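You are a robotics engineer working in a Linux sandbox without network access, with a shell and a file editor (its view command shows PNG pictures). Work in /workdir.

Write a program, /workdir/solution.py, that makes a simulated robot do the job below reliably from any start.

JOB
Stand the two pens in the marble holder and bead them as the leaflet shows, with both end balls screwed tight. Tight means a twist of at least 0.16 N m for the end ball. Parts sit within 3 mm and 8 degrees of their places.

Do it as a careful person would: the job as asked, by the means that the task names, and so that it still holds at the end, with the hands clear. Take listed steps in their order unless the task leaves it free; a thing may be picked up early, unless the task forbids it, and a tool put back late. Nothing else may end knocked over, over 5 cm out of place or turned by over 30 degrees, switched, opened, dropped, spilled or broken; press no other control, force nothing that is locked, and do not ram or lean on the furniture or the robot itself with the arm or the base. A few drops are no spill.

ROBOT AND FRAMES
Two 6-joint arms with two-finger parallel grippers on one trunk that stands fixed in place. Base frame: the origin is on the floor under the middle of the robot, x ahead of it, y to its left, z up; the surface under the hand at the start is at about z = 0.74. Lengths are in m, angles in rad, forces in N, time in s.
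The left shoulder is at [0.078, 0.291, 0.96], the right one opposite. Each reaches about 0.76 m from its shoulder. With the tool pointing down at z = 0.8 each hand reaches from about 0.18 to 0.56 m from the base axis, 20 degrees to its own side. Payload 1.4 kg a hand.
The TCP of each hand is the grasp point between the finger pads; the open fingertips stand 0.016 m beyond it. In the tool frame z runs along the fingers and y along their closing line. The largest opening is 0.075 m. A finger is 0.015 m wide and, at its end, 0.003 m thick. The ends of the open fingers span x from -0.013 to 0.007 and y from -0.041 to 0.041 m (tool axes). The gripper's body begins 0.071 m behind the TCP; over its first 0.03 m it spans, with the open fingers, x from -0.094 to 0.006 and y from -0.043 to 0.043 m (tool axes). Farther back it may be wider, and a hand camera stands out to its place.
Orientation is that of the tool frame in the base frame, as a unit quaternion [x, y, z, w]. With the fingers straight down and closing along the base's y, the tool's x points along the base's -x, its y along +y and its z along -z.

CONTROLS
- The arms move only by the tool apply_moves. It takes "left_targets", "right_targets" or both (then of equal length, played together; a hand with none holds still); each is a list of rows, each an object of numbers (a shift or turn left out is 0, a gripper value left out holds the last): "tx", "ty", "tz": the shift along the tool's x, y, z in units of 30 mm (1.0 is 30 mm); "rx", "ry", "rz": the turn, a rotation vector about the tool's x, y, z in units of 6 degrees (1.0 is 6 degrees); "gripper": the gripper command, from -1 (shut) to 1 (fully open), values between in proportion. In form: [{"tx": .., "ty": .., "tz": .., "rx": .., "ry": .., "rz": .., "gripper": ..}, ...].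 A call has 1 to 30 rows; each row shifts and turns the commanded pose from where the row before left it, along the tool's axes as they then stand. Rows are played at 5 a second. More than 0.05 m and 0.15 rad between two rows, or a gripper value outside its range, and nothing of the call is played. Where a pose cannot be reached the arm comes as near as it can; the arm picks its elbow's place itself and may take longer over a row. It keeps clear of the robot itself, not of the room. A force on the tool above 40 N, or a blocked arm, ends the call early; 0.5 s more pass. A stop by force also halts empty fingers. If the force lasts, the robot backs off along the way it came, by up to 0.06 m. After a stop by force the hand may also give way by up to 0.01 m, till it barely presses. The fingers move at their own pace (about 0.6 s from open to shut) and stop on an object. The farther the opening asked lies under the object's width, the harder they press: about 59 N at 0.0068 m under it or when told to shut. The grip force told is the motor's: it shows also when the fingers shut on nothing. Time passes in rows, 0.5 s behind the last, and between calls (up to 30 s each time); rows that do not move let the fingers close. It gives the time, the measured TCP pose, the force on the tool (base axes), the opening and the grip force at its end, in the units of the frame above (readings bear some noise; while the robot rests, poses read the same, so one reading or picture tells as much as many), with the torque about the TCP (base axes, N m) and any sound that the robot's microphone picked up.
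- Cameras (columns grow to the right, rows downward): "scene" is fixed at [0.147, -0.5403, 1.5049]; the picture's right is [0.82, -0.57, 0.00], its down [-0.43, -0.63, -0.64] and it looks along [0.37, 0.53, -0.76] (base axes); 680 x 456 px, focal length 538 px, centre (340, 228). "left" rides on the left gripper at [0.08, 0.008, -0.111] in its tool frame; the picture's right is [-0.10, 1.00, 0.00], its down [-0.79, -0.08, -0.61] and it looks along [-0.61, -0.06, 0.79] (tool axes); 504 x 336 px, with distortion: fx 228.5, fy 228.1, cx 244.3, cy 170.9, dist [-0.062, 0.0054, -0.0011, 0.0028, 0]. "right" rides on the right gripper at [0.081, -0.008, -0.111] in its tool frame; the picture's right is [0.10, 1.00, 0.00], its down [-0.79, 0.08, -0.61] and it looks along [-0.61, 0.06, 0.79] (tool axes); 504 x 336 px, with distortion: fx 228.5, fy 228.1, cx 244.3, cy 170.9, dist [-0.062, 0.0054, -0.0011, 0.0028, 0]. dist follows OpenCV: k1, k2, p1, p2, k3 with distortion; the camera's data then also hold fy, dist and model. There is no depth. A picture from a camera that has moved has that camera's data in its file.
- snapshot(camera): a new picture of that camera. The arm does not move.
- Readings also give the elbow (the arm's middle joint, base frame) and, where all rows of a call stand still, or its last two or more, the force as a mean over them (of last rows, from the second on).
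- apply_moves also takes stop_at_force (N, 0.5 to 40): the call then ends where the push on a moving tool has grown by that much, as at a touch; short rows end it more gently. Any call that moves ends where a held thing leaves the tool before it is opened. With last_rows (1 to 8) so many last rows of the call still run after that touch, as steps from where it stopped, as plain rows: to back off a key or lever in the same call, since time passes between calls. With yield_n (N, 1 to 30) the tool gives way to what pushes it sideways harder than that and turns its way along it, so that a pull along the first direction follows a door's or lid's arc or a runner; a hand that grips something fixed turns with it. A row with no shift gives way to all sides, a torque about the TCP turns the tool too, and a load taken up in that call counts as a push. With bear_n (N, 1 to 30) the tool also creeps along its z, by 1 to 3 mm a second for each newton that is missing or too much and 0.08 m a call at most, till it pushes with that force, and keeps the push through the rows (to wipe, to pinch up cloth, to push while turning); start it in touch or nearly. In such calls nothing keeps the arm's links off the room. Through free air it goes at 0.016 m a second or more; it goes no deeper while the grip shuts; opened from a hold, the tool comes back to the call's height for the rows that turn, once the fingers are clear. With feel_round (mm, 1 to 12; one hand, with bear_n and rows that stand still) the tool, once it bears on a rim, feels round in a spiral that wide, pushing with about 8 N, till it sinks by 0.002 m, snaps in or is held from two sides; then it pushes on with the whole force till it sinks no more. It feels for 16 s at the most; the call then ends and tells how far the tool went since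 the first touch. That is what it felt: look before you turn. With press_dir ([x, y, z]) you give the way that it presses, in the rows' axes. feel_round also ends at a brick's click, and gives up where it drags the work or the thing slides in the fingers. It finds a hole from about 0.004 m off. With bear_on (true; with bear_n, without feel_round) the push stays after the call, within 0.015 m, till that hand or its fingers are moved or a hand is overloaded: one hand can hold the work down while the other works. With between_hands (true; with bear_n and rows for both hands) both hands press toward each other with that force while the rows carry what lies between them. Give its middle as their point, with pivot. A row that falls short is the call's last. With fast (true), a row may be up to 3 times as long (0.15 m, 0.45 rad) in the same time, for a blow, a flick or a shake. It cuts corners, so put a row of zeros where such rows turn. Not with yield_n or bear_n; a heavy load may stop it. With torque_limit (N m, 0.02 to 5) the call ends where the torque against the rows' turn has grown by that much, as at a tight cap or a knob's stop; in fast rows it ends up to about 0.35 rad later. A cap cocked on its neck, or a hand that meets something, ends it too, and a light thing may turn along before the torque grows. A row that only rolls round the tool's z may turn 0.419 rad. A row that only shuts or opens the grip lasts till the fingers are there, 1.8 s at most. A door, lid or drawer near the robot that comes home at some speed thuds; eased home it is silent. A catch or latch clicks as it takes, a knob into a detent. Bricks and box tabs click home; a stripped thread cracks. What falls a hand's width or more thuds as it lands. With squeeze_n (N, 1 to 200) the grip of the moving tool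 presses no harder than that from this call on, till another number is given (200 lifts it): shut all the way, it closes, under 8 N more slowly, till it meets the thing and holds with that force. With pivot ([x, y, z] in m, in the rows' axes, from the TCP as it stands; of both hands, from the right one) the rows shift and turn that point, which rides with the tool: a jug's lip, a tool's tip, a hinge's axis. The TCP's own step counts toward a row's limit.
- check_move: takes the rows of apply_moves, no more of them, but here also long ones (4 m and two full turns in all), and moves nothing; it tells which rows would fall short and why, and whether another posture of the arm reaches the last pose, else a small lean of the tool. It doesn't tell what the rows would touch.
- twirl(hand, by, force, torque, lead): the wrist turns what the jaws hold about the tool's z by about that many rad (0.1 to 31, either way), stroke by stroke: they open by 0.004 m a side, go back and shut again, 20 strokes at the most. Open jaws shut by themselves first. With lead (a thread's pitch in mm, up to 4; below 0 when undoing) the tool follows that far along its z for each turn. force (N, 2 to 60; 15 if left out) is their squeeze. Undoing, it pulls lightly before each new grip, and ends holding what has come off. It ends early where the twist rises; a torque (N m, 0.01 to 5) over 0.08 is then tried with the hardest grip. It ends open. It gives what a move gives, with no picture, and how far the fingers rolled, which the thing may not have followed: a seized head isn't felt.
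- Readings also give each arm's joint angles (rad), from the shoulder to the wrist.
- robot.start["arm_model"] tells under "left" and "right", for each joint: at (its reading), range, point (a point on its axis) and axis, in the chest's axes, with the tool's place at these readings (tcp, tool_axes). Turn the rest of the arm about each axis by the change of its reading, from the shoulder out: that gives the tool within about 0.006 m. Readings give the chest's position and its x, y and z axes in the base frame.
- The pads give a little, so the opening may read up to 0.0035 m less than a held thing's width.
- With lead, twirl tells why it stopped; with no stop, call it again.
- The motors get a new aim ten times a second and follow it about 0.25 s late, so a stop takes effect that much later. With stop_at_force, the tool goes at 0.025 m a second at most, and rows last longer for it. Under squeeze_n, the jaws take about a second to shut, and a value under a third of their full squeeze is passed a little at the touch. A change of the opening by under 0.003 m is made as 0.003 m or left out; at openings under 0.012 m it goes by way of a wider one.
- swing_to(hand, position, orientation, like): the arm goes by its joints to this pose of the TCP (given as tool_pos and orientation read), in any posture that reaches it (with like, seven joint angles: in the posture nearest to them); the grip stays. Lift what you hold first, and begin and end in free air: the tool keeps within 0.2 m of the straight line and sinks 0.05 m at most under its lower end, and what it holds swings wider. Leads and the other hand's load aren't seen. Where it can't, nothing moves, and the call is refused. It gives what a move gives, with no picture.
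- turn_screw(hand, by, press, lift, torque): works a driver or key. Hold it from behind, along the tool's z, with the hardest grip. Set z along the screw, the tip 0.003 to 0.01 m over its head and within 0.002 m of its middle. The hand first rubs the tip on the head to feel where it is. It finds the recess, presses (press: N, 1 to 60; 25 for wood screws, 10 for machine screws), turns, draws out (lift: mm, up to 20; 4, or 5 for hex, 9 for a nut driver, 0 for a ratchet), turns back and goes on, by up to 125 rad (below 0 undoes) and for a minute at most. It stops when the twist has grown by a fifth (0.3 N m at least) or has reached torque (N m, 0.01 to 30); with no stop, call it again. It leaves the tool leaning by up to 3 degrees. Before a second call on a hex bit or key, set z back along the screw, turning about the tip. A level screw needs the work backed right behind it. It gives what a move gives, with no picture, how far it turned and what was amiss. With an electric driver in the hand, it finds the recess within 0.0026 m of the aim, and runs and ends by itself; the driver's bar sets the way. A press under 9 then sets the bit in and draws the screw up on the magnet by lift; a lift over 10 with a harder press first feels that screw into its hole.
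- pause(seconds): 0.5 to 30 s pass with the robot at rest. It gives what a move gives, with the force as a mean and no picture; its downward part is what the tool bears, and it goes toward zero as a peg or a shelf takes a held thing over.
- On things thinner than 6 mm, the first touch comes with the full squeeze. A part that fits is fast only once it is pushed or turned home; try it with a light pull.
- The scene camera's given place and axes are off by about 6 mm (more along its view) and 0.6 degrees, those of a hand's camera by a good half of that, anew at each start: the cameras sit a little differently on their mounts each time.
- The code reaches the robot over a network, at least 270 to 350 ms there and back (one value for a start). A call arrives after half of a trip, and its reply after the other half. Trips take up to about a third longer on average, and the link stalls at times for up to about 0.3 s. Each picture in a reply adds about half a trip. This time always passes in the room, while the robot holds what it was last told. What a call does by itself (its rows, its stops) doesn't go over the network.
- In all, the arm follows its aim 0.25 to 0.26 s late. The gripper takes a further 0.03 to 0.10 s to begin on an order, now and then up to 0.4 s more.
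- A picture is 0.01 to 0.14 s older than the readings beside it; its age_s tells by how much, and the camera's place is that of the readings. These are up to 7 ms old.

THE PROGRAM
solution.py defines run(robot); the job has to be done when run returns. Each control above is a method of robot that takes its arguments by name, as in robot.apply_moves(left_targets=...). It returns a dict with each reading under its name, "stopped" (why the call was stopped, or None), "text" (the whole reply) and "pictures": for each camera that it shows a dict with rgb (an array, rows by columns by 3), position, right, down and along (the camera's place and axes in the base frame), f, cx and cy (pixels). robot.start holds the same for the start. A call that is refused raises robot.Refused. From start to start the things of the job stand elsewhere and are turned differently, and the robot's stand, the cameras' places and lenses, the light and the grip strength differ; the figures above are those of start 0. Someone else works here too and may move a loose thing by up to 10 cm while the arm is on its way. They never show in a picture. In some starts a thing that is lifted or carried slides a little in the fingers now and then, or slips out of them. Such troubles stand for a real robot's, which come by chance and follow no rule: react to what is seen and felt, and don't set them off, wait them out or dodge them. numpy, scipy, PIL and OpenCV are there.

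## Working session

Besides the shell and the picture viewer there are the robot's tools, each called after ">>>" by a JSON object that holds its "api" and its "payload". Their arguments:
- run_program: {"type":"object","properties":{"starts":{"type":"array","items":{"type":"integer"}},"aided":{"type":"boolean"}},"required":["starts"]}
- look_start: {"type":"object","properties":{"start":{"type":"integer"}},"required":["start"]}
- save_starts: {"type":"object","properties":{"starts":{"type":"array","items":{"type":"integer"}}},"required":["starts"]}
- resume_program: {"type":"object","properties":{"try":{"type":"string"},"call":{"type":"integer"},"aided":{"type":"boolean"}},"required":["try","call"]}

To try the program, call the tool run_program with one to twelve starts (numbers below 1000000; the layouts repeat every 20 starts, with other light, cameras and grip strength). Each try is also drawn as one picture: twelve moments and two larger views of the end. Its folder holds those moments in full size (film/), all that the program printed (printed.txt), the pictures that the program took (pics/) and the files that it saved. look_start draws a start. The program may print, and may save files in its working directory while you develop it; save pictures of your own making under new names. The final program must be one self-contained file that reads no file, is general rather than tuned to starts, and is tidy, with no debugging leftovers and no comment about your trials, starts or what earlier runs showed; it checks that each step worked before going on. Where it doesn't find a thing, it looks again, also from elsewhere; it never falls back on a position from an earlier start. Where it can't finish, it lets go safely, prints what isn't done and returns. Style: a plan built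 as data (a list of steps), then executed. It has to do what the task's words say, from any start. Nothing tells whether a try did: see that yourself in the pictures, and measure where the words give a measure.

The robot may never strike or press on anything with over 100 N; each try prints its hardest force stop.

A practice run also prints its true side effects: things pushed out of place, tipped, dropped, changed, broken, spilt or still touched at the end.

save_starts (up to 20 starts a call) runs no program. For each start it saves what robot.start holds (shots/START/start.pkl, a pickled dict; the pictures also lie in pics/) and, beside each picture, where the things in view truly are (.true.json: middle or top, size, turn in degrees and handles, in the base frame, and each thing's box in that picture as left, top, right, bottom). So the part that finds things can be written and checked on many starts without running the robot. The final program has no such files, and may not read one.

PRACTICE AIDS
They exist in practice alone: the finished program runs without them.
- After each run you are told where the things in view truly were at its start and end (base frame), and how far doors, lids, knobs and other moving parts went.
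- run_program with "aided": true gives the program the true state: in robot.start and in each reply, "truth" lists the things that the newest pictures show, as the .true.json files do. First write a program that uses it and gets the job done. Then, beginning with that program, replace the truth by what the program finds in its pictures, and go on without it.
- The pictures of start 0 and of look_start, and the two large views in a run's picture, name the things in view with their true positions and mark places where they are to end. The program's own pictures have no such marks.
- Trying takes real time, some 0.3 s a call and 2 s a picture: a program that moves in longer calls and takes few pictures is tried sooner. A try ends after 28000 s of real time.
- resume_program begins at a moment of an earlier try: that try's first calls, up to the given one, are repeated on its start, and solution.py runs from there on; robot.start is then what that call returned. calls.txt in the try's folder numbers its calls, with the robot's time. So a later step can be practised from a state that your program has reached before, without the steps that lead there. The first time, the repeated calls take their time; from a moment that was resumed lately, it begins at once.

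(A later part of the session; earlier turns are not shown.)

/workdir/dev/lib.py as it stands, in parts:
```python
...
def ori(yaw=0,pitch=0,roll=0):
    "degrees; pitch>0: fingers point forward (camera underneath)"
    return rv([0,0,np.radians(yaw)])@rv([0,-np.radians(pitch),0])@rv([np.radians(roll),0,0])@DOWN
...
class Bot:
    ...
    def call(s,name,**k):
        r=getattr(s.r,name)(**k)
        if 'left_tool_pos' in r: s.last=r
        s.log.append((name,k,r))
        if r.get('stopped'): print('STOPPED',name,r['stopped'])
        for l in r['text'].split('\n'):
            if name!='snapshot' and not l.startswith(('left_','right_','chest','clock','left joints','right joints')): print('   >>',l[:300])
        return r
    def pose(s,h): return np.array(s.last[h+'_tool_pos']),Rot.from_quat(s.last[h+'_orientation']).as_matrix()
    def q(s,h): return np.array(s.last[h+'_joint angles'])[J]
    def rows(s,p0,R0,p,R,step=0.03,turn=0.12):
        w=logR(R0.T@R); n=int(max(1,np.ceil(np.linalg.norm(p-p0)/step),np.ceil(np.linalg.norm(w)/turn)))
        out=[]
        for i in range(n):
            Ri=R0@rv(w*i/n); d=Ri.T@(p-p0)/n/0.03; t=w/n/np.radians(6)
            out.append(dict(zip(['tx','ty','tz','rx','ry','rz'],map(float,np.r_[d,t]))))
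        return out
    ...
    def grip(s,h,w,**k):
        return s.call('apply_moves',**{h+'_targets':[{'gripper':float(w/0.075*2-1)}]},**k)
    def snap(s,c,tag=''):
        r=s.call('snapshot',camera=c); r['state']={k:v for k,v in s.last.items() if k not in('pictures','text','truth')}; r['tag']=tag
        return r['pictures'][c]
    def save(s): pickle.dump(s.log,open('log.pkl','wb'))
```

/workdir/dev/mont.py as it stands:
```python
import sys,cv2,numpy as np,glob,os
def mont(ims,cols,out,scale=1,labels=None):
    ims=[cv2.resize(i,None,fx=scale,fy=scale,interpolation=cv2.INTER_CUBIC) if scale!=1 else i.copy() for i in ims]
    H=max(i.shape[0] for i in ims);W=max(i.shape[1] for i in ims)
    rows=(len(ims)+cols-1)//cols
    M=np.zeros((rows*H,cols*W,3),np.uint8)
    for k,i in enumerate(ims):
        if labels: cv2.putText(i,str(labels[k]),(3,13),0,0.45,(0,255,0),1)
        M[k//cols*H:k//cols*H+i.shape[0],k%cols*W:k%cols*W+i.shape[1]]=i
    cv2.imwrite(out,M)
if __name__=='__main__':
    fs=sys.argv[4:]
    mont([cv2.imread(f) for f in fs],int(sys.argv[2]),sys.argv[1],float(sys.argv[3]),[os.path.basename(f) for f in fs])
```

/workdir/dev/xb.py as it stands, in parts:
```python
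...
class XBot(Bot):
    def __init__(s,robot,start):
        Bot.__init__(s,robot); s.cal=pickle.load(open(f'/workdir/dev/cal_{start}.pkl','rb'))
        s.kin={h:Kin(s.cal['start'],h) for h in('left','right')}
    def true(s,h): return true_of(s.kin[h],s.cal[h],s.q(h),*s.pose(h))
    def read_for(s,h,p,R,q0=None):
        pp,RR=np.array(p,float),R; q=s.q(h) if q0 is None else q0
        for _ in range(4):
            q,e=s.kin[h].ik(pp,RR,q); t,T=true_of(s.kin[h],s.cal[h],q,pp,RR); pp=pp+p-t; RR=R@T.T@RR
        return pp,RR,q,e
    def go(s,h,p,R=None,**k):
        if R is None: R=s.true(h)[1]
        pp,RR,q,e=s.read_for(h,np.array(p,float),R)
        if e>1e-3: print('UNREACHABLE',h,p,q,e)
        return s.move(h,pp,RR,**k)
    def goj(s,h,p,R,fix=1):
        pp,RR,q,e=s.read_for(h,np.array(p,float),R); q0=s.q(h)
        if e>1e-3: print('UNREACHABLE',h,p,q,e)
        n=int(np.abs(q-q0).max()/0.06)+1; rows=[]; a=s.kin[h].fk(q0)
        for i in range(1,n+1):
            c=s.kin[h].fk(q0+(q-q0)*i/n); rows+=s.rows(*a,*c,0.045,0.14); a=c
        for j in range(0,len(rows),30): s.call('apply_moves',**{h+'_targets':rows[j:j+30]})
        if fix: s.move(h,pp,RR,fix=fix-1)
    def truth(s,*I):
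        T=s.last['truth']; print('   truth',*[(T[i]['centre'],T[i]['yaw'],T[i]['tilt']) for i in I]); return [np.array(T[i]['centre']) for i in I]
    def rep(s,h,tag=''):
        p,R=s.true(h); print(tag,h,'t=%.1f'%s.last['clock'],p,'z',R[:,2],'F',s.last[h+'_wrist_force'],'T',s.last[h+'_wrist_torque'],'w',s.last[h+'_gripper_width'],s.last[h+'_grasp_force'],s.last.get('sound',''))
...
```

>>> {"api": "resume_program", "payload": {"try": "016_start15", "call": 91, "aided": true}}

```text
start 15: the program ran to its end; ended at 274 s after 51 calls; force stops 0; side effects: none; picture: runs/017_start15/film.png
truly, at the start (base frame, m): marble pen holder middle [0.409, 0.103, 0.768], turned 165.0 degrees; beadable pen middle [0.243, 0.059, 0.758], turned -179.0 degrees; round bead middle [0.329, -0.202, 0.748], turned -45.0 degrees; disc bead middle [0.365, 0.272, 0.759], turned -99.0 degrees; melon bead middle [0.203, -0.068, 0.748], turned -79.0 degrees; disc bead middle [0.291, -0.079, 0.759], turned -88.0 degrees; round bead middle [0.202, 0.044, 0.748], turned 85.0 degrees; beadable pen middle [0.297, 0.059, 0.758], turned 1.0 degrees; round bead middle [0.22, 0.3, 0.748], turned 94.0 degrees; hexagon bead middle [0.393, -0.219, 0.748], turned -14.0 degrees; barrel bead middle [0.404, 0.259, 0.758], turned 148.0 degrees; hexagon bead middle [0.338, 0.024, 0.748], turned 165.0 degrees; end ball middle [0.243, 0.169, 0.749], turned -10.0 degrees; end ball middle [0.435, -0.042, 0.749], turned 151.0 degrees; spare bead middle [0.297, 0.226, 0.763], turned -99.0 degrees; pen rest middle [0.27, 0.088, 0.747], turned -90.0 degrees
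truly, at the end (base frame, m): marble pen holder middle [0.409, 0.103, 0.768], turned 165.0 degrees; beadable pen middle [0.243, 0.059, 0.758], turned -180.0 degrees; round bead middle [0.329, -0.202, 0.748], turned -45.0 degrees; disc bead middle [0.365, 0.272, 0.759], turned -99.0 degrees; melon bead middle [0.203, -0.068, 0.748], turned -79.0 degrees; disc bead middle [0.291, -0.079, 0.759], turned -88.0 degrees; round bead middle [0.202, 0.044, 0.748], turned 85.0 degrees; beadable pen middle [0.374, 0.113, 0.827], turned 35.0 degrees; round bead middle [0.22, 0.3, 0.748], turned 94.0 degrees; hexagon bead middle [0.393, -0.219, 0.748], turned -14.0 degrees; barrel bead middle [0.404, 0.259, 0.758], turned 148.0 degrees; hexagon bead middle [0.338, 0.024, 0.748], turned 165.0 degrees; end ball middle [0.375, 0.115, 0.912], turned -97.0 degrees; end ball middle [0.435, -0.042, 0.749], turned 151.0 degrees; pen rest middle [0.27, 0.088, 0.747], turned -90.0 degrees; spare bead middle [0.297, 0.226, 0.763], turned -99.0 degrees
truth ([0.373, 0.112, 0.827], 48.0, 0) ([0.373, 0.113, 0.912], 74.0, 0)
shut left t=188.4 [0.3707 0.1151 0.9233] z [-0.0032 -0.0035 -1.    ] F [-1.2, -0.8, 0.2] T [-0.02, -0.03, 0.0] w 0.014 17.1 
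   truth ([0.373, 0.113, 0.827], 49.0, 2) ([0.372, 0.115, 0.912], 76.0, 2)
turned left t=194.7 [0.3731 0.1149 0.923 ] z [ 0.0062  0.0056 -1.    ] F [3.2, -1.1, 2.6] T [0.04, -0.05, 0.05] w 0.014 16.1 
   truth ([0.374, 0.113, 0.827], -91.0, 1) ([0.374, 0.114, 0.912], -73.0, 1)
shut left t=203.7 [0.3707 0.1154 0.923 ] z [ 0.0023 -0.0014 -1.    ] F [-0.1, -0.4, 0.6] T [0.02, -0.01, 0.01] w 0.014 17.1 
   truth ([0.374, 0.114, 0.827], -92.0, 2) ([0.374, 0.117, 0.912], -75.0, 2)
turned left t=210.1 [0.3728 0.1142 0.9227] z [ 0.0084  0.0024 -1.    ] F [4.6, -1.6, 1.7] T [-0.02, 0.01, -0.03] w 0.014 17.1 
   truth ([0.373, 0.112, 0.827], 119.0, 0) ([0.373, 0.112, 0.912], 136.0, 0)
shut left t=219.1 [0.3716 0.114  0.9235] z [ 0.0068 -0.0017 -1.    ] F [2.0, -1.2, 2.7] T [0.05, -0.03, -0.02] w 0.014 17.3 
   truth ([0.373, 0.113, 0.827], 119.0, 1) ([0.373, 0.114, 0.912], 136.0, 1)
turned left t=225.5 [0.3723 0.1167 0.9226] z [ 0.007   0.0111 -0.9999] F [5.6, -3.8, 6.2] T [0.0, 0.07, 0.07] w 0.0139 16.7 
   truth ([0.374, 0.114, 0.827], 36.0, 2) ([0.373, 0.117, 0.912], -11.0, 2)
shut left t=234.7 [0.3705 0.1142 0.9239] z [ 0.0031 -0.0031 -1.    ] F [1.8, 0.1, 0.1] T [-0.02, 0.02, 0.01] w 0.0138 17.0 
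   truth ([0.374, 0.113, 0.828], 36.0, 1) ([0.373, 0.116, 0.913], -11.0, 1)
turned left t=241.1 [0.3729 0.1154 0.9222] z [ 0.0093  0.008  -0.9999] F [2.9, -2.4, 4.2] T [-0.05, -0.05, 0.07] w 0.0138 17.1 
   truth ([0.374, 0.113, 0.827], -107.0, 1) ([0.373, 0.114, 0.912], -160.0, 1)
shut left t=250.2 [0.372  0.1138 0.9238] z [-0.0012 -0.0028 -1.    ] F [-2.7, 1.3, 0.1] T [0.05, -0.01, 0.0] w 0.0139 17.7 
   truth ([0.374, 0.113, 0.827], -107.0, 1) ([0.374, 0.115, 0.912], -159.0, 1)
turned left t=256.6 [0.3722 0.1164 0.9225] z [ 0.0074  0.0138 -0.9999] F [-2.6, 2.8, 2.1] T [0.03, -0.04, 0.05] w 0.0139 16.8 
   truth ([0.374, 0.113, 0.827], 174.0, 1) ([0.373, 0.115, 0.912], 52.0, 1)
shut left t=265.5 [0.3719 0.1149 0.9227] z [ 0.0035  0.0012 -1.    ] F [-0.6, 0.0, -0.3] T [-0.02, 0.03, 0.0] w 0.0138 17.5 
   truth ([0.374, 0.114, 0.827], 174.0, 1) ([0.374, 0.116, 0.912], 52.0, 1)
turned left t=272.0 [0.372  0.1158 0.9221] z [ 0.0105  0.0064 -0.9999] F [-4.6, 3.6, 0.5] T [0.01, -0.1, 0.06] w 0.0139 17.8 
   truth ([0.374, 0.113, 0.827], 35.0, 1) ([0.373, 0.114, 0.912], -97.0, 1)
```

```bash
cd /workdir; tail -2 runs/017_start15/calls.txt; cat > solution.py <<'E'
import sys; sys.path.insert(0,'/workdir/dev')
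from xb import *
Z=np.array([0,0,1.])
def run(robot):
    b=XBot(robot,15)
    b.call('pause',seconds=0.5)
    try:
        h='left'
        p,R=b.true(h); p=p.copy()
        b.grip(h,0,squeeze_n=20); b.go(h,p+Z*0.01,R,fix=0); b.truth(7,12); b.go(h,p,R,fix=0); b.grip(h,0.03); b.truth(7,12)
        b.go(h,p+Z*0.04,R,fix=0); b.goj(h,[0.33,0.25,1.0],ori(-60,30),fix=0)
        g='right'; R=ori(60,67); C=np.array([0.374,0.1125,0.808]); T=C-R[:,2]*0.011
        b.grip(g,0.03)
        b.goj(g,T-R[:,2]*0.06+Z*0.06,R,fix=0); b.go(g,T-R[:,2]*0.03+Z*0.003,R); b.snap(g); b.go(g,T,R,step=0.01); b.snap(g)
        b.grip(g,0,squeeze_n=200); b.rep(g,'hold'); b.truth(0,7,12); b.snap(g); b.snap(h)
        B=np.array([0.374,0.1125,0.9135])
        for pitch in (0,20,40):
            for yaw in (40,10,-20,-50,-80,-110,-140):
                R=ori(yaw,pitch); pp,RR,q,e=b.read_for(h,B-R[:,2]*0.009,R)
                r=robot.check_move(left_targets=b.rows(*b.pose(h),pp,RR,0.02,0.1))
                print(pitch,yaw,'%.3f'%e,r['text'].replace('\n',' | ')[:260])
    finally: b.save()
E
```

```text
141 273.3 s apply_moves
142 273.7 s snapshot
```

>>> {"api": "resume_program", "payload": {"try": "017_start15", "call": 142, "aided": true}}

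```text
start 15: the program ran to its end; ended at 308 s after 37 calls; force stops 0; side effects: pn pen1 is still touched; picture: runs/018_start15/film.png
truly, at the start (base frame, m): marble pen holder middle [0.409, 0.103, 0.768], turned 165.0 degrees; beadable pen middle [0.243, 0.059, 0.758], turned -179.0 degrees; round bead middle [0.329, -0.202, 0.748], turned -45.0 degrees; disc bead middle [0.365, 0.272, 0.759], turned -99.0 degrees; melon bead middle [0.203, -0.068, 0.748], turned -79.0 degrees; disc bead middle [0.291, -0.079, 0.759], turned -88.0 degrees; round bead middle [0.202, 0.044, 0.748], turned 85.0 degrees; beadable pen middle [0.297, 0.059, 0.758], turned 1.0 degrees; round bead middle [0.22, 0.3, 0.748], turned 94.0 degrees; hexagon bead middle [0.393, -0.219, 0.748], turned -14.0 degrees; barrel bead middle [0.404, 0.259, 0.758], turned 148.0 degrees; hexagon bead middle [0.338, 0.024, 0.748], turned 165.0 degrees; end ball middle [0.243, 0.169, 0.749], turned -10.0 degrees; end ball middle [0.435, -0.042, 0.749], turned 151.0 degrees; spare bead middle [0.297, 0.226, 0.763], turned -99.0 degrees; pen rest middle [0.27, 0.088, 0.747], turned -90.0 degrees
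truly, at the end (base frame, m): marble pen holder middle [0.409, 0.103, 0.768], turned 165.0 degrees; beadable pen middle [0.243, 0.059, 0.758], turned -180.0 degrees; round bead middle [0.329, -0.202, 0.748], turned -45.0 degrees; disc bead middle [0.365, 0.272, 0.759], turned -99.0 degrees; melon bead middle [0.203, -0.068, 0.748], turned -79.0 degrees; disc bead middle [0.291, -0.079, 0.759], turned -88.0 degrees; round bead middle [0.202, 0.044, 0.748], turned 85.0 degrees; beadable pen middle [0.374, 0.113, 0.827], turned 33.0 degrees; round bead middle [0.22, 0.3, 0.748], turned 94.0 degrees; hexagon bead middle [0.393, -0.219, 0.748], turned -14.0 degrees; hexagon bead middle [0.338, 0.024, 0.748], turned 165.0 degrees; end ball middle [0.375, 0.112, 0.912], turned -99.0 degrees; end ball middle [0.435, -0.042, 0.749], turned 151.0 degrees; pen rest middle [0.27, 0.088, 0.747], turned -90.0 degrees; spare bead middle [0.297, 0.226, 0.763], turned -99.0 degrees; bead board middle [0.39, 0.239, 0.751], turned -99.0 degrees
   truth ([0.373, 0.114, 0.837], 33.0, 2) ([0.37, 0.116, 0.921], -99.0, 2)
   truth ([0.374, 0.112, 0.827], 34.0, 0) ([0.375, 0.112, 0.912], -98.0, 0)
hold right t=298.8 [0.3698 0.1034 0.8113] z [ 0.4654  0.7942 -0.3908] F [-0.5, -3.4, 1.5] T [-0.03, 0.0, 0.03] w 0.0104 50.2 
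   truth ([0.409, 0.103, 0.768], 165.0, 0) ([0.374, 0.112, 0.827], 33.0, 1) ([0.375, 0.112, 0.912], -99.0, 1)
0 40 0.000 every row is in reach
0 10 0.000 every row is in reach
0 -20 0.000 every row is in reach
0 -50 0.000 every row is in reach
0 -80 0.000 every row is in reach
0 -110 0.000 left hand would fall short: row 10 (row 10: the arm would meet the other arm; short by 0.016 m and 0.105 rad; no clear posture reaches the last pose from here; it does with the tool turned by [-0.227, -0.122, 0.0] rad about the base axes)
0 -140 0.000 left hand would fall short: row 15 (row 15: the arm would meet the other arm; short by 0.01 m and 0.087 rad; no clear posture reaches the last pose from here; it does with the tool turned by [-0.262, 0.017, 0.0] rad about the base axes)
20 40 0.000 left hand would fall short: row 18 (row 18: the arm would meet the other arm; short by 0.008 m and 0.087 rad; no clear posture reaches the last pose from here; it does with the tool turned by [-0.175, -0.175, -0.087] rad about the base axes)
20 10 0.000 every row is in reach
20 -20 0.000 every row is in reach
20 -50 0.000 every row is in reach
20 -80 0.000 every row is in reach
20 -110 0.000 every row is in reach
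20 -140 0.000 every row is in reach
40 40 0.000 left hand would fall short: row 18 (row 18: the arm would meet the other arm; short by 0.006 m and 0.07 rad; no clear posture reaches the last pose from here; it does with the tool turned by [-0.14, -0.14, -0.175] rad about the base axes)
40 10 0.000 every row is in reach
40 -20 0.000 every row is in reach
40 -50 0.000 every row is in reach
40 -80 0.000 every row is in reach
40 -110 0.000 every row is in reach
40 -140 0.021 left hand would fall short: row 14 (row 14: joint 4, 6 at its end (1 is at the shoulder); short by 0.01 m and 0.105 rad; no clear posture reaches the last pose from here; it does with the tool turned by [0.175, -0.192, 0.0] rad about the base axes)
```

```bash
cd /workdir; python3 dev/mont.py tmp/m.png 2 1.5 $(ls runs/018_start15/pics/*.png | tail -4); grep -n snapshot runs/018_start15/calls.txt | tail -2; tail -1 runs/018_start15/calls.txt
```

```text
157:157 299.1 s snapshot
158:158 299.7 s snapshot
179 308.0 s check_move
```

View /workdir/tmp/m.png

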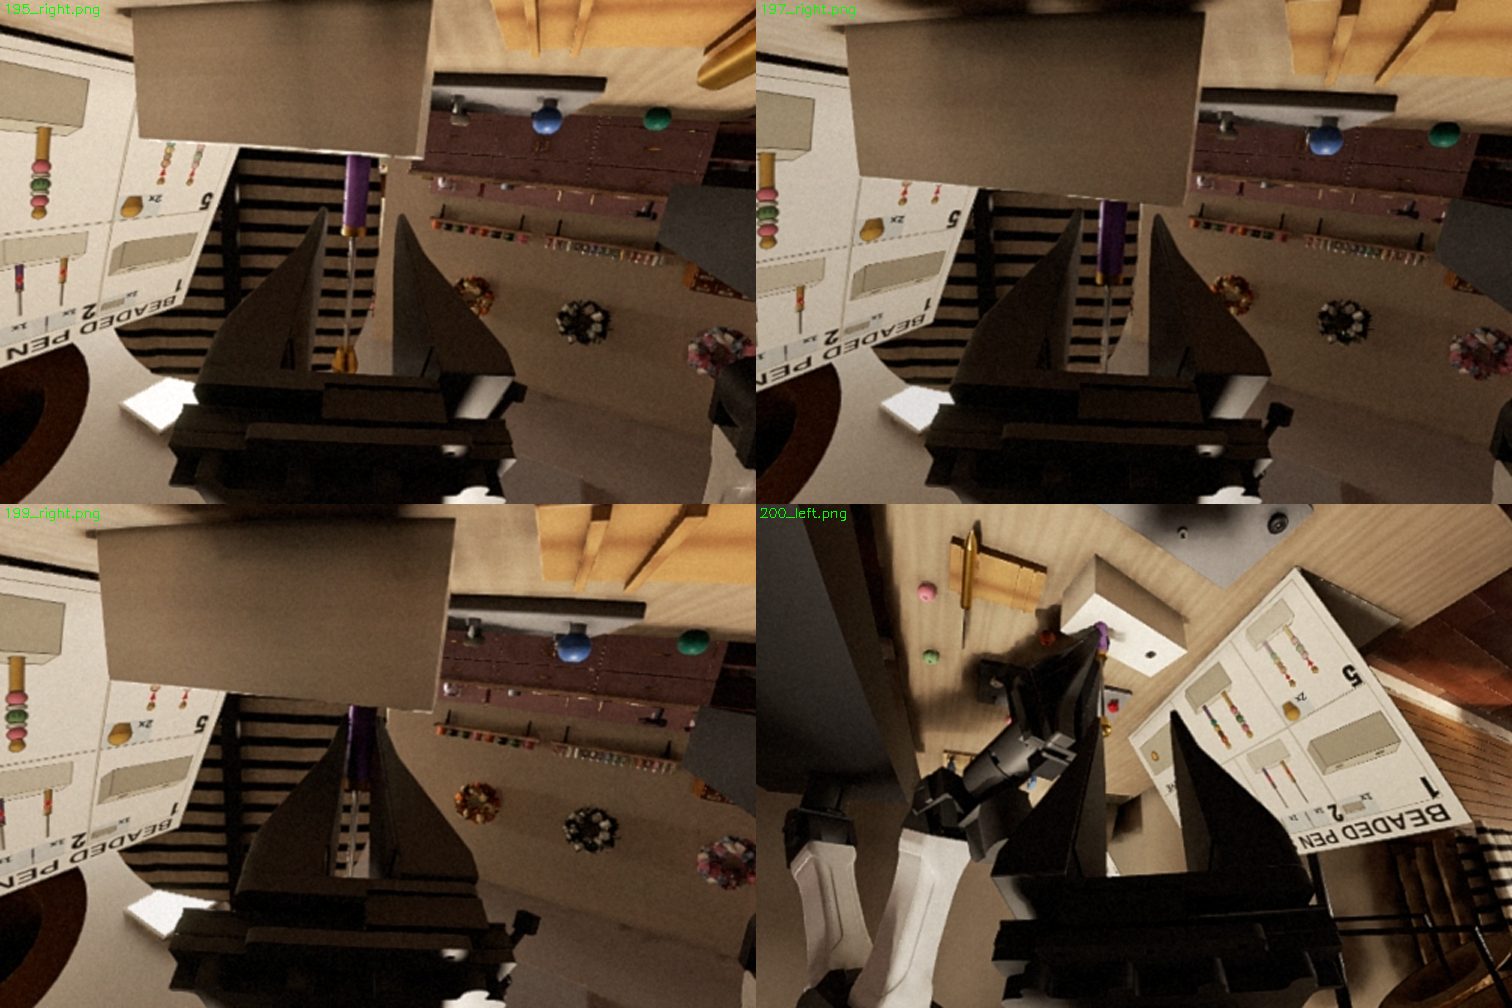

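```bash
cd /workdir; cat > solution.py <<'E'
import sys; sys.path.insert(0,'/workdir/dev')
from xb import *
Z=np.array([0,0,1.])
def arc(b,h,B,y0,y1,pitch,dz=0,**k):
    n=int(abs(y1-y0)/7)+1; rows=[]; a=b.pose(h); q=b.q(h)
    for i in range(1,n+1):
        R=ori(y0+(y1-y0)*i/n,pitch); pp,RR,q,e=b.read_for(h,B+Z*dz*i/n-R[:,2]*0.009,R,q); rows+=b.rows(*a,pp,RR,0.045,0.145); a=(pp,RR)
    return b.call('apply_moves',**{h+'_targets':rows},**k)
def run(robot):
    b=XBot(robot,15)
    b.call('pause',seconds=0.5)
    try:
        h='left'; B=np.array([0.3715,0.1147,0.9135]); R=ori(5,20)
        b.goj(h,B-R[:,2]*0.04,R); b.go(h,B-R[:,2]*0.009,R,step=0.01); b.snap(h)
        for i in range(12):
            b.grip(h,0,squeeze_n=20); T0=b.last[h+'_wrist_torque'][2]
            arc(b,h,B,5,-115,20); T=b.last['truth']; l=b.last
            print(i,'pen',T[7]['yaw'],T[7]['tilt'],'ball',T[12]['centre'],T[12]['yaw'],'F',l[h+'_wrist_force'],'Tz',T0,l[h+'_wrist_torque'][2],l['right_wrist_torque'][2],l['right_wrist_force'])
            b.grip(h,0.028); B[2]=T[12]['centre'][2]+0.0015
            arc(b,h,B,-115,5,20); b.go(h,B-R[:,2]*0.009,R,fix=0)
        b.snap(h)
    finally: b.save()
E
```

```text
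(no output)
```

>>> {"api": "resume_program", "payload": {"try": "018_start15", "call": 158, "aided": true}}

```text
start 15: the program ran to its end; ended at 473 s after 66 calls; force stops 0; side effects: pn pen1 is still touched; picture: runs/019_start15/film.png
truly, at the start (base frame, m): marble pen holder middle [0.409, 0.103, 0.768], turned 165.0 degrees; beadable pen middle [0.243, 0.059, 0.758], turned -179.0 degrees; round bead middle [0.329, -0.202, 0.748], turned -45.0 degrees; disc bead middle [0.365, 0.272, 0.759], turned -99.0 degrees; melon bead middle [0.203, -0.068, 0.748], turned -79.0 degrees; disc bead middle [0.291, -0.079, 0.759], turned -88.0 degrees; round bead middle [0.202, 0.044, 0.748], turned 85.0 degrees; beadable pen middle [0.297, 0.059, 0.758], turned 1.0 degrees; round bead middle [0.22, 0.3, 0.748], turned 94.0 degrees; hexagon bead middle [0.393, -0.219, 0.748], turned -14.0 degrees; barrel bead middle [0.404, 0.259, 0.758], turned 148.0 degrees; hexagon bead middle [0.338, 0.024, 0.748], turned 165.0 degrees; end ball middle [0.243, 0.169, 0.749], turned -10.0 degrees; end ball middle [0.435, -0.042, 0.749], turned 151.0 degrees; spare bead middle [0.297, 0.226, 0.763], turned -99.0 degrees; pen rest middle [0.27, 0.088, 0.747], turned -90.0 degrees
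truly, at the end (base frame, m): marble pen holder middle [0.409, 0.103, 0.768], turned 165.0 degrees; beadable pen middle [0.243, 0.059, 0.758], turned -180.0 degrees; round bead middle [0.329, -0.202, 0.748], turned -45.0 degrees; disc bead middle [0.365, 0.272, 0.759], turned -99.0 degrees; melon bead middle [0.203, -0.068, 0.748], turned -79.0 degrees; disc bead middle [0.291, -0.079, 0.759], turned -88.0 degrees; round bead middle [0.202, 0.044, 0.748], turned 85.0 degrees; beadable pen middle [0.374, 0.113, 0.827], turned 31.0 degrees; round bead middle [0.22, 0.3, 0.748], turned 94.0 degrees; hexagon bead middle [0.393, -0.219, 0.748], turned -14.0 degrees; barrel bead middle [0.404, 0.259, 0.758], turned 148.0 degrees; hexagon bead middle [0.338, 0.024, 0.748], turned 165.0 degrees; end ball middle [0.375, 0.113, 0.91], turned -100.0 degrees; end ball middle [0.435, -0.042, 0.749], turned 151.0 degrees; pen rest middle [0.27, 0.088, 0.747], turned -90.0 degrees; spare bead middle [0.297, 0.226, 0.763], turned -99.0 degrees
0 pen 33.0 1 ball [0.375, 0.112, 0.912] 141.0 F [-3.3, 1.1, 0.7] Tz -0.04 0.08 -0.07 [0.7, -0.4, 0.7]
1 pen 33.0 0 ball [0.375, 0.113, 0.912] 21.0 F [-5.0, 2.0, 0.7] Tz 0.03 0.02 -0.03 [-0.1, -0.8, 0.9]
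2 pen 32.0 1 ball [0.375, 0.112, 0.911] -99.0 F [5.1, -2.2, 1.5] Tz -0.02 0.08 -0.09 [-0.5, 0.7, -0.3]
3 pen 32.0 1 ball [0.375, 0.113, 0.911] 140.0 F [-3.4, 1.4, 0.7] Tz -0.03 0.05 -0.02 [0.5, -0.4, -0.3]
4 pen 32.0 0 ball [0.375, 0.113, 0.911] 21.0 F [-3.1, 0.5, 0.6] Tz -0.07 0.04 -0.04 [-0.4, 0.2, 1.0]
5 pen 32.0 1 ball [0.375, 0.113, 0.911] -99.0 F [-3.8, 0.2, 0.1] Tz -0.02 0.03 -0.07 [-0.1, -0.6, 0.2]
6 pen 32.0 1 ball [0.375, 0.113, 0.911] 140.0 F [-5.9, 1.6, -0.5] Tz 0.0 0.08 -0.03 [0.3, -0.6, 0.8]
7 pen 32.0 1 ball [0.375, 0.113, 0.911] 21.0 F [-3.0, 1.3, 0.4] Tz 0.02 0.05 -0.01 [0.6, -0.9, -0.2]
8 pen 31.0 1 ball [0.375, 0.113, 0.91] -99.0 F [-3.8, 0.3, -0.4] Tz -0.02 0.05 -0.01 [0.4, -0.1, -0.1]
9 pen 31.0 1 ball [0.375, 0.113, 0.91] 141.0 F [-4.7, 1.6, 0.3] Tz 0.0 0.07 -0.02 [0.4, -0.8, 0.4]
10 pen 31.0 1 ball [0.375, 0.113, 0.91] 20.0 F [-2.3, 0.4, 0.4] Tz -0.02 0.01 -0.07 [0.9, -0.7, -0.7]
11 pen 31.0 1 ball [0.375, 0.113, 0.91] -100.0 F [-1.3, 0.5, -0.5] Tz -0.02 0.04 -0.11 [-0.3, -1.4, 0.7]
```

```bash
cd /workdir; tail -2 runs/019_start15/calls.txt; sed -i 's/B=np.array(\[0.3715,0.1147,0.9135\])/B=np.array([0.3715,0.1147,0.9115])/; s/b.goj(h,B-R\[:,2\]\*0.04,R); b.go(h,B-R\[:,2\]\*0.009,R,step=0.01); b.snap(h)/pass/; s/range(12)/range(10)/' solution.py; grep -n "pass\|range" solution.py
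```

```text
223 472.1 s apply_moves
224 472.4 s snapshot
6:    for i in range(1,n+1):
14:        pass
15:        for i in range(10):
```

>>> {"api": "resume_program", "payload": {"try": "019_start15", "call": 224, "aided": true}}

```text
start 15: the program ran to its end; ended at 609 s after 52 calls; force stops 0; side effects: pn pen1 is still touched; picture: runs/020_start15/film.png
truly, at the start (base frame, m): marble pen holder middle [0.409, 0.103, 0.768], turned 165.0 degrees; beadable pen middle [0.243, 0.059, 0.758], turned -179.0 degrees; round bead middle [0.329, -0.202, 0.748], turned -45.0 degrees; disc bead middle [0.365, 0.272, 0.759], turned -99.0 degrees; melon bead middle [0.203, -0.068, 0.748], turned -79.0 degrees; disc bead middle [0.291, -0.079, 0.759], turned -88.0 degrees; round bead middle [0.202, 0.044, 0.748], turned 85.0 degrees; beadable pen middle [0.297, 0.059, 0.758], turned 1.0 degrees; round bead middle [0.22, 0.3, 0.748], turned 94.0 degrees; hexagon bead middle [0.393, -0.219, 0.748], turned -14.0 degrees; barrel bead middle [0.404, 0.259, 0.758], turned 148.0 degrees; hexagon bead middle [0.338, 0.024, 0.748], turned 165.0 degrees; end ball middle [0.243, 0.169, 0.749], turned -10.0 degrees; end ball middle [0.435, -0.042, 0.749], turned 151.0 degrees; spare bead middle [0.297, 0.226, 0.763], turned -99.0 degrees; pen rest middle [0.27, 0.088, 0.747], turned -90.0 degrees
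truly, at the end (base frame, m): marble pen holder middle [0.409, 0.103, 0.768], turned 165.0 degrees; beadable pen middle [0.243, 0.059, 0.758], turned -180.0 degrees; round bead middle [0.329, -0.202, 0.748], turned -45.0 degrees; disc bead middle [0.365, 0.272, 0.759], turned -99.0 degrees; melon bead middle [0.203, -0.068, 0.748], turned -79.0 degrees; disc bead middle [0.291, -0.079, 0.759], turned -88.0 degrees; round bead middle [0.202, 0.044, 0.748], turned 85.0 degrees; beadable pen middle [0.374, 0.113, 0.827], turned 31.0 degrees; round bead middle [0.22, 0.3, 0.748], turned 94.0 degrees; hexagon bead middle [0.393, -0.219, 0.748], turned -14.0 degrees; barrel bead middle [0.404, 0.259, 0.758], turned 148.0 degrees; hexagon bead middle [0.338, 0.024, 0.748], turned 165.0 degrees; end ball middle [0.375, 0.113, 0.909], turned 144.0 degrees; end ball middle [0.435, -0.042, 0.749], turned 151.0 degrees; pen rest middle [0.27, 0.088, 0.747], turned -90.0 degrees; spare bead middle [0.297, 0.226, 0.763], turned -99.0 degrees
0 pen 31.0 1 ball [0.375, 0.113, 0.91] 140.0 F [-3.9, 0.4, 0.3] Tz -0.02 0.04 -0.01 [-1.0, -0.1, -0.4]
1 pen 31.0 1 ball [0.375, 0.113, 0.909] 21.0 F [-4.0, 1.7, -0.1] Tz -0.03 0.06 0.0 [-0.5, -0.3, 0.0]
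2 pen 31.0 1 ball [0.375, 0.113, 0.909] -99.0 F [6.1, -3.1, 0.3] Tz -0.06 0.06 -0.02 [-0.8, -0.1, -0.7]
3 pen 31.0 1 ball [0.375, 0.113, 0.909] 145.0 F [-4.8, 2.3, -0.1] Tz -0.02 0.17 -0.1 [0.0, -0.7, 0.1]
4 pen 31.0 1 ball [0.375, 0.113, 0.909] 144.0 F [-0.3, -0.4, -0.2] Tz -0.02 0.18 -0.08 [-0.2, 0.0, 0.1]
5 pen 31.0 1 ball [0.375, 0.113, 0.909] 144.0 F [-3.7, 0.2, -0.2] Tz -0.02 0.15 -0.1 [-0.1, -0.1, 0.0]
6 pen 31.0 1 ball [0.375, 0.113, 0.909] 144.0 F [-6.1, 1.9, -0.1] Tz -0.01 0.17 -0.09 [1.0, -0.8, -0.2]
7 pen 31.0 1 ball [0.375, 0.113, 0.909] 144.0 F [-5.6, 1.4, -0.4] Tz -0.03 0.16 -0.08 [-0.3, -0.9, -0.8]
8 pen 31.0 1 ball [0.375, 0.114, 0.909] 144.0 F [-2.8, 1.8, -0.4] Tz -0.05 0.16 -0.07 [-1.1, 0.0, -0.4]
9 pen 31.0 1 ball [0.375, 0.113, 0.909] 144.0 F [-5.1, 1.1, 0.2] Tz 0.01 0.15 -0.1 [-0.4, -0.1, 0.0]
```

```bash
cd /workdir; tail -1 runs/020_start15/calls.txt; python3 - <<'E'
s=open('solution.py').read()
a=s.index('        pass'); 
s=s[:a]+'''        B[2]=0.9105
        for sq in (25,30,35,40,50,200,200):
            b.grip(h,0,squeeze_n=sq); l=b.last; T=l['truth']
            print(sq,'grip',l[h+'_grasp_force'],'pen',T[7]['yaw'],'ball',T[12]['yaw'],l[h+'_wrist_torque'][2],l['right_wrist_torque'][2])
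            for y0,y1 in ((5,-5),(-5,-15),(-15,-45)):
                arc(b,h,B,y0,y1,20); l=b.last; T=l['truth']
                m=b.call('pause',seconds=1)
                print('   ',y1,'pen',T[7]['yaw'],T[7]['tilt'],'ball',T[12]['centre'][2],T[12]['yaw'],'Tz',l[h+'_wrist_torque'][2],l['right_wrist_torque'][2],'mean',m[h+'_wrist_torque'][2],m['right_wrist_torque'][2])
            b.grip(h,0.028)
            arc(b,h,B,-45,5,20); b.go(h,B-R[:,2]*0.009,R,fix=0)
        b.snap(h)
    finally: b.save()
'''
open('solution.py','w').write(s)
E
```

```text
276 608.8 s snapshot
```

>>> {"api": "resume_program", "payload": {"try": "020_start15", "call": 276, "aided": true}}

```text
start 15: the program ran to its end; ended at 727 s after 72 calls; force stops 0; side effects: pn pen1 is still touched; picture: runs/021_start15/film.png
truly, at the start (base frame, m): marble pen holder middle [0.409, 0.103, 0.768], turned 165.0 degrees; beadable pen middle [0.243, 0.059, 0.758], turned -179.0 degrees; round bead middle [0.329, -0.202, 0.748], turned -45.0 degrees; disc bead middle [0.365, 0.272, 0.759], turned -99.0 degrees; melon bead middle [0.203, -0.068, 0.748], turned -79.0 degrees; disc bead middle [0.291, -0.079, 0.759], turned -88.0 degrees; round bead middle [0.202, 0.044, 0.748], turned 85.0 degrees; beadable pen middle [0.297, 0.059, 0.758], turned 1.0 degrees; round bead middle [0.22, 0.3, 0.748], turned 94.0 degrees; hexagon bead middle [0.393, -0.219, 0.748], turned -14.0 degrees; barrel bead middle [0.404, 0.259, 0.758], turned 148.0 degrees; hexagon bead middle [0.338, 0.024, 0.748], turned 165.0 degrees; end ball middle [0.243, 0.169, 0.749], turned -10.0 degrees; end ball middle [0.435, -0.042, 0.749], turned 151.0 degrees; spare bead middle [0.297, 0.226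, 0.763], turned -99.0 degrees; pen rest middle [0.27, 0.088, 0.747], turned -90.0 degrees
truly, at the end (base frame, m): marble pen holder middle [0.409, 0.103, 0.768], turned 165.0 degrees; beadable pen middle [0.243, 0.059, 0.758], turned -180.0 degrees; round bead middle [0.329, -0.202, 0.748], turned -45.0 degrees; disc bead middle [0.365, 0.272, 0.759], turned -99.0 degrees; melon bead middle [0.203, -0.068, 0.748], turned -79.0 degrees; disc bead middle [0.291, -0.079, 0.759], turned -88.0 degrees; round bead middle [0.202, 0.044, 0.748], turned 85.0 degrees; beadable pen middle [0.375, 0.113, 0.827], turned 23.0 degrees; round bead middle [0.22, 0.3, 0.748], turned 94.0 degrees; hexagon bead middle [0.393, -0.219, 0.748], turned -14.0 degrees; barrel bead middle [0.404, 0.259, 0.758], turned 148.0 degrees; hexagon bead middle [0.338, 0.024, 0.748], turned 165.0 degrees; end ball middle [0.376, 0.113, 0.909], turned 120.0 degrees; end ball middle [0.435, -0.042, 0.749], turned 151.0 degrees; pen rest middle [0.27, 0.088, 0.747], turned -90.0 degrees; spare bead middle [0.297, 0.226, 0.763], turned -99.0 degrees
25 grip 24.2 pen 31.0 ball 144.0 -0.02 -0.01
    -5 pen 31.0 1 ball 0.909 141.0 Tz 0.17 -0.09 mean 0.14 -0.09
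    -15 pen 31.0 1 ball 0.909 141.0 Tz 0.09 -0.06 mean 0.05 -0.03
    -45 pen 31.0 1 ball 0.909 141.0 Tz 0.15 -0.12 mean 0.07 -0.07
30 grip 29.9 pen 31.0 ball 142.0 0.0 -0.08
    -5 pen 31.0 1 ball 0.909 137.0 Tz 0.23 -0.16 mean 0.18 -0.12
    -15 pen 31.0 1 ball 0.909 137.0 Tz 0.2 -0.07 mean 0.11 -0.08
    -45 pen 31.0 1 ball 0.909 137.0 Tz 0.15 -0.1 mean 0.13 -0.09
35 grip 28.8 pen 31.0 ball 138.0 -0.02 -0.04
    -5 pen 30.0 1 ball 0.909 137.0 Tz 0.21 -0.18 mean 0.2 -0.11
    -15 pen 30.0 1 ball 0.909 137.0 Tz 0.15 -0.12 mean 0.13 -0.16
    -45 pen 30.0 1 ball 0.909 137.0 Tz 0.17 -0.12 mean 0.14 -0.1
40 grip 37.9 pen 30.0 ball 137.0 -0.03 -0.06
    -5 pen 30.0 1 ball 0.909 135.0 Tz 0.24 -0.17 mean 0.25 -0.12
    -15 pen 30.0 1 ball 0.909 129.0 Tz 0.33 -0.2 mean 0.25 -0.13
    -45 pen 30.0 1 ball 0.909 129.0 Tz 0.27 -0.23 mean 0.22 -0.14
50 grip 49.7 pen 30.0 ball 130.0 -0.05 -0.04
    -5 pen 30.0 1 ball 0.909 129.0 Tz 0.23 -0.14 mean 0.18 -0.12
    -15 pen 26.0 1 ball 0.909 122.0 Tz 0.3 -0.22 mean 0.28 -0.2
    -45 pen 23.0 1 ball 0.909 119.0 Tz 0.24 -0.16 mean 0.18 -0.18
200 grip 50.2 pen 23.0 ball 120.0 -0.03 -0.05
    -5 pen 23.0 1 ball 0.909 119.0 Tz 0.28 -0.19 mean 0.18 -0.12
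    -15 pen 23.0 1 ball 0.909 119.0 Tz 0.28 -0.25 mean 0.24 -0.17
    -45 pen 23.0 1 ball 0.909 119.0 Tz 0.27 -0.22 mean 0.19 -0.18
200 grip 50.0 pen 23.0 ball 120.0 -0.01 -0.06
    -5 pen 23.0 1 ball 0.909 119.0 Tz 0.23 -0.16 mean 0.17 -0.12
    -15 pen 23.0 1 ball 0.909 119.0 Tz 0.26 -0.2 mean 0.23 -0.17
    -45 pen 23.0 1 ball 0.909 119.0 Tz 0.21 -0.19 mean 0.18 -0.19
```

```bash
cd /workdir; tail -1 runs/021_start15/calls.txt; cat > solution.py <<'E'
import sys; sys.path.insert(0,'/workdir/dev')
from xb import *
Z=np.array([0,0,1.])
def arc(b,h,B,y0,y1,pitch,d,dz=0,**k):
    n=int(abs(y1-y0)/7)+1; rows=[]; a=b.pose(h); q=b.q(h)
    for i in range(1,n+1):
        R=ori(y0+(y1-y0)*i/n,pitch); pp,RR,q,e=b.read_for(h,B+Z*dz*i/n-R[:,2]*d,R,q); rows+=b.rows(*a,pp,RR,0.045,0.145); a=(pp,RR)
    return b.call('apply_moves',**{h+'_targets':rows},**k)
def run(robot):
    b=XBot(robot,15)
    b.call('pause',seconds=0.5)
    try:
        h='left'; B=np.array([0.3715,0.1147,0.9105])
        for pitch,d,dg in ((20,0.0,0),(40,0.0,0),(20,-0.006,0.008),(20,0.009,0),(20,0.013,0)):
            R=ori(5,pitch); b.go(h,B-R[:,2]*d,R,step=0.01)
            if dg:
                b.grip('right',0.025); p,R=b.true('right'); b.go('right',p+np.array([.5,.866,0])*dg,R); b.grip('right',0); b.truth(0,7)
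            b.grip(h,0,squeeze_n=200); l=b.last; T=l['truth']
            print(pitch,d,'grip',l[h+'_grasp_force'],l[h+'_gripper_width'],l['right_gripper_width'],'pen',T[7]['yaw'],'ball',T[12]['yaw'],l[h+'_wrist_torque'][2],l['right_wrist_torque'][2])
            o=[]
            for y0 in range(5,-55,-12):
                arc(b,h,B,y0,y0-12,pitch,d); l=b.last; T=l['truth']
                o.append((T[7]['yaw'],T[12]['yaw']-T[7]['yaw'],l[h+'_wrist_torque'][2],l['right_wrist_torque'][2]))
            print('   ',o)
            b.grip(h,0.028)
            arc(b,h,B,-55,5,pitch,d)
        b.snap(h)
    finally: b.save()
E
```

```text
348 726.9 s snapshot
```

>>> {"api": "resume_program", "payload": {"try": "021_start15", "call": 348, "aided": true}}

```text
start 15: the program ran to its end; ended at 804 s after 55 calls; force stops 0; side effects: pn pen1 is still touched; pn end0 is still touched; picture: runs/022_start15/film.png
truly, at the start (base frame, m): marble pen holder middle [0.409, 0.103, 0.768], turned 165.0 degrees; beadable pen middle [0.243, 0.059, 0.758], turned -179.0 degrees; round bead middle [0.329, -0.202, 0.748], turned -45.0 degrees; disc bead middle [0.365, 0.272, 0.759], turned -99.0 degrees; melon bead middle [0.203, -0.068, 0.748], turned -79.0 degrees; disc bead middle [0.291, -0.079, 0.759], turned -88.0 degrees; round bead middle [0.202, 0.044, 0.748], turned 85.0 degrees; beadable pen middle [0.297, 0.059, 0.758], turned 1.0 degrees; round bead middle [0.22, 0.3, 0.748], turned 94.0 degrees; hexagon bead middle [0.393, -0.219, 0.748], turned -14.0 degrees; barrel bead middle [0.404, 0.259, 0.758], turned 148.0 degrees; hexagon bead middle [0.338, 0.024, 0.748], turned 165.0 degrees; end ball middle [0.243, 0.169, 0.749], turned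 -10.0 degrees; end ball middle [0.435, -0.042, 0.749], turned 151.0 degrees; spare bead middle [0.297, 0.226, 0.763], turned -99.0 degrees; pen rest middle [0.27, 0.088, 0.747], turned -90.0 degrees
truly, at the end (base frame, m): marble pen holder middle [0.406, 0.102, 0.768], turned 164.0 degrees; beadable pen middle [0.243, 0.059, 0.758], turned -180.0 degrees; round bead middle [0.329, -0.202, 0.748], turned -45.0 degrees; disc bead middle [0.365, 0.272, 0.759], turned -99.0 degrees; melon bead middle [0.203, -0.068, 0.748], turned -79.0 degrees; disc bead middle [0.291, -0.079, 0.759], turned -88.0 degrees; round bead middle [0.202, 0.044, 0.748], turned 85.0 degrees; beadable pen middle [0.373, 0.113, 0.827], turned 23.0 degrees; round bead middle [0.22, 0.3, 0.748], turned 94.0 degrees; hexagon bead middle [0.393, -0.219, 0.748], turned -14.0 degrees; barrel bead middle [0.404, 0.259, 0.758], turned 148.0 degrees; hexagon bead middle [0.338, 0.024, 0.748], turned 165.0 degrees; end ball middle [0.375, 0.115, 0.909], turned 120.0 degrees; end ball middle [0.435, -0.042, 0.749], turned 151.0 degrees; pen rest middle [0.27, 0.088, 0.747], turned -90.0 degrees; spare bead middle [0.297, 0.226, 0.763], turned -99.0 degrees
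20 0.0 grip 49.8 0.0134 0.0103 pen 23.0 ball 120.0 0.0 -0.03
    [(23.0, 96.0, 0.17, -0.16), (23.0, 96.0, 0.35, -0.2), (23.0, 96.0, 0.33, -0.22), (23.0, 96.0, 0.19, -0.17), (23.0, 96.0, 0.3, -0.28)]
40 0.0 grip 50.2 0.0136 0.0103 pen 23.0 ball 120.0 0.0 -0.02
    [(23.0, 96.0, 0.19, -0.15), (22.0, 97.0, 0.3, -0.21), (22.0, 96.0, 0.35, -0.17), (22.0, 97.0, 0.2, -0.12), (22.0, 96.0, 0.35, -0.26)]
   truth ([0.409, 0.103, 0.768], 165.0, 0) ([0.374, 0.112, 0.827], 21.0, 0)
20 -0.006 grip 49.7 0.0126 0.0103 pen 22.0 ball 119.0 0.01 -0.14
    [(22.0, 96.0, 0.24, -0.22), (22.0, 96.0, 0.36, -0.26), (22.0, 96.0, 0.53, -0.42), (20.0, 97.0, 0.33, -0.21), (16.0, 97.0, 0.59, -0.41)]
20 0.009 grip 49.6 0.0136 0.0104 pen 26.0 ball 122.0 0.11 -0.07
    [(24.0, 96.0, 0.5, -0.29), (22.0, 96.0, 0.4, -0.21), (22.0, 96.0, 0.34, -0.22), (22.0, 96.0, 0.25, -0.15), (22.0, 96.0, 0.33, -0.23)]
20 0.013 grip 50.0 0.0135 0.0103 pen 22.0 ball 119.0 0.01 0.04
    [(22.0, 96.0, 0.21, -0.14), (22.0, 96.0, 0.36, -0.28), (22.0, 96.0, 0.32, -0.19), (22.0, 96.0, 0.21, -0.1), (22.0, 96.0, 0.25, -0.24)]
```

```bash
cd /workdir; cat > solution.py <<'E'
import sys; sys.path.insert(0,'/workdir/dev')
from xb import *
Z=np.array([0,0,1.])
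def run(robot):
    b=XBot(robot,15)
    b.call('pause',seconds=0.5)
    try:
        h='left'
        P=np.array([0.3745,0.112,0.908])
        B=np.array([0.3365,0.0255,0.748])
        R=ori(-60,0)
        b.goj(h,B+Z*0.2,R,fix=0); b.goj(h,B+Z*0.05,R); b.snap(h); b.truth(11)
        b.go(h,B+Z*0.0105,R,step=0.015); b.snap(h); b.rep(h,'at')
        b.grip(h,0,squeeze_n=30); b.rep(h,'shut'); b.truth(11); b.snap(h)
        b.go(h,B+Z*0.2,R,fix=0); b.truth(11)
        R=ori(-30)
        b.goj(h,P+Z*0.03,R); b.rep(h); b.truth(0,7,11)
        for i in range(2):
            B,=b.truth(11); p,R=b.true(h); b.go(h,p+P+Z*0.012-B,R,fix=1)
        b.snap(h); b.goj('right',[0.37,-0.02,0.92],ori(75,40),fix=0); b.snap('right')
    finally: b.save()
E
```

```text
(no output)
```

>>> {"api": "resume_program", "payload": {"try": "013_start15", "call": 61, "aided": true}}

```text
start 15: the program ran to its end; ended at 131 s after 17 calls; force stops 0; side effects: pn bead13 is still touched; picture: runs/023_start15/film.png
truly, at the start (base frame, m): marble pen holder middle [0.409, 0.103, 0.768], turned 165.0 degrees; beadable pen middle [0.243, 0.059, 0.758], turned -179.0 degrees; round bead middle [0.329, -0.202, 0.748], turned -45.0 degrees; disc bead middle [0.365, 0.272, 0.759], turned -99.0 degrees; melon bead middle [0.203, -0.068, 0.748], turned -79.0 degrees; disc bead middle [0.291, -0.079, 0.759], turned -88.0 degrees; round bead middle [0.202, 0.044, 0.748], turned 85.0 degrees; beadable pen middle [0.297, 0.059, 0.758], turned 1.0 degrees; round bead middle [0.22, 0.3, 0.748], turned 94.0 degrees; hexagon bead middle [0.393, -0.219, 0.748], turned -14.0 degrees; barrel bead middle [0.404, 0.259, 0.758], turned 148.0 degrees; hexagon bead middle [0.338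, 0.024, 0.748], turned 165.0 degrees; end ball middle [0.243, 0.169, 0.749], turned -10.0 degrees; end ball middle [0.435, -0.042, 0.749], turned 151.0 degrees; spare bead middle [0.297, 0.226, 0.763], turned -99.0 degrees; pen rest middle [0.27, 0.088, 0.747], turned -90.0 degrees
truly, at the end (base frame, m): marble pen holder middle [0.409, 0.103, 0.768], turned 165.0 degrees; beadable pen middle [0.243, 0.059, 0.758], turned -180.0 degrees; round bead middle [0.329, -0.202, 0.748], turned -45.0 degrees; disc bead middle [0.365, 0.272, 0.759], turned -99.0 degrees; melon bead middle [0.203, -0.068, 0.748], turned -79.0 degrees; disc bead middle [0.291, -0.079, 0.759], turned -88.0 degrees; round bead middle [0.202, 0.044, 0.748], turned 85.0 degrees; beadable pen middle [0.374, 0.112, 0.827], turned -85.0 degrees; round bead middle [0.22, 0.3, 0.748], turned 94.0 degrees; hexagon bead middle [0.393, -0.219, 0.748], turned -14.0 degrees; barrel bead middle [0.404, 0.259, 0.758], turned 148.0 degrees; hexagon bead middle [0.374, 0.112, 0.92], turned -165.0 degrees; end ball middle [0.243, 0.169, 0.749], turned -10.0 degrees; end ball middle [0.435, -0.042, 0.749], turned 151.0 degrees; bead board middle [0.382, -0.104, 0.751], turned -88.0 degrees; spare bead middle [0.471, -0.074, 0.763], turned -88.0 degrees
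   truth ([0.338, 0.024, 0.748], 165.0, 0)
at left t=116.5 [0.337  0.0254 0.7589] z [ 0.0012 -0.0037 -1.    ] F [-3.0, 2.8, 2.4] T [-0.01, 0.0, 0.03] w 0.0298 0.0 
shut left t=118.6 [0.337  0.0251 0.7585] z [ 0.004  -0.0029 -1.    ] F [-0.6, 0.5, 2.8] T [0.0, 0.0, -0.04] w 0.0183 28.1 
   truth ([0.336, 0.023, 0.748], 165.0, 1)
   truth ([0.342, 0.021, 0.936], 164.0, 2)
 left t=124.5 [0.3747 0.1116 0.9392] z [ 0.003   0.0032 -1.    ] F [-6.6, 4.2, -1.7] T [-0.03, -0.01, -0.02] w 0.0183 28.5 
   truth ([0.409, 0.103, 0.768], 165.0, 0) ([0.374, 0.112, 0.827], -85.0, 0) ([0.378, 0.11, 0.927], -165.0, 2)
   truth ([0.378, 0.11, 0.927], -165.0, 2)
   truth ([0.374, 0.112, 0.919], -165.0, 2)
```

```bash
cd /workdir; python3 - <<'E'
import cv2,glob,numpy as np
F=sorted(glob.glob('runs/023_start15/pics/*.png'))[-5:]
o=[]
for f in F[1:]:
    im=cv2.imread(f); c=im[90:230,175:315] if 'left' in f else im[130:270,175:315]
    c=(255*(c/255.)**0.7).astype('uint8')
    o.append(cv2.resize(c,None,fx=4,fy=4,interpolation=cv2.INTER_CUBIC))
cv2.imwrite('tmp/m.png',np.vstack([np.hstack(o[:2]),np.hstack(o[2:])]))
E
tail -1 runs/023_start15/calls.txt
```

```text
78 131.0 s snapshot
```

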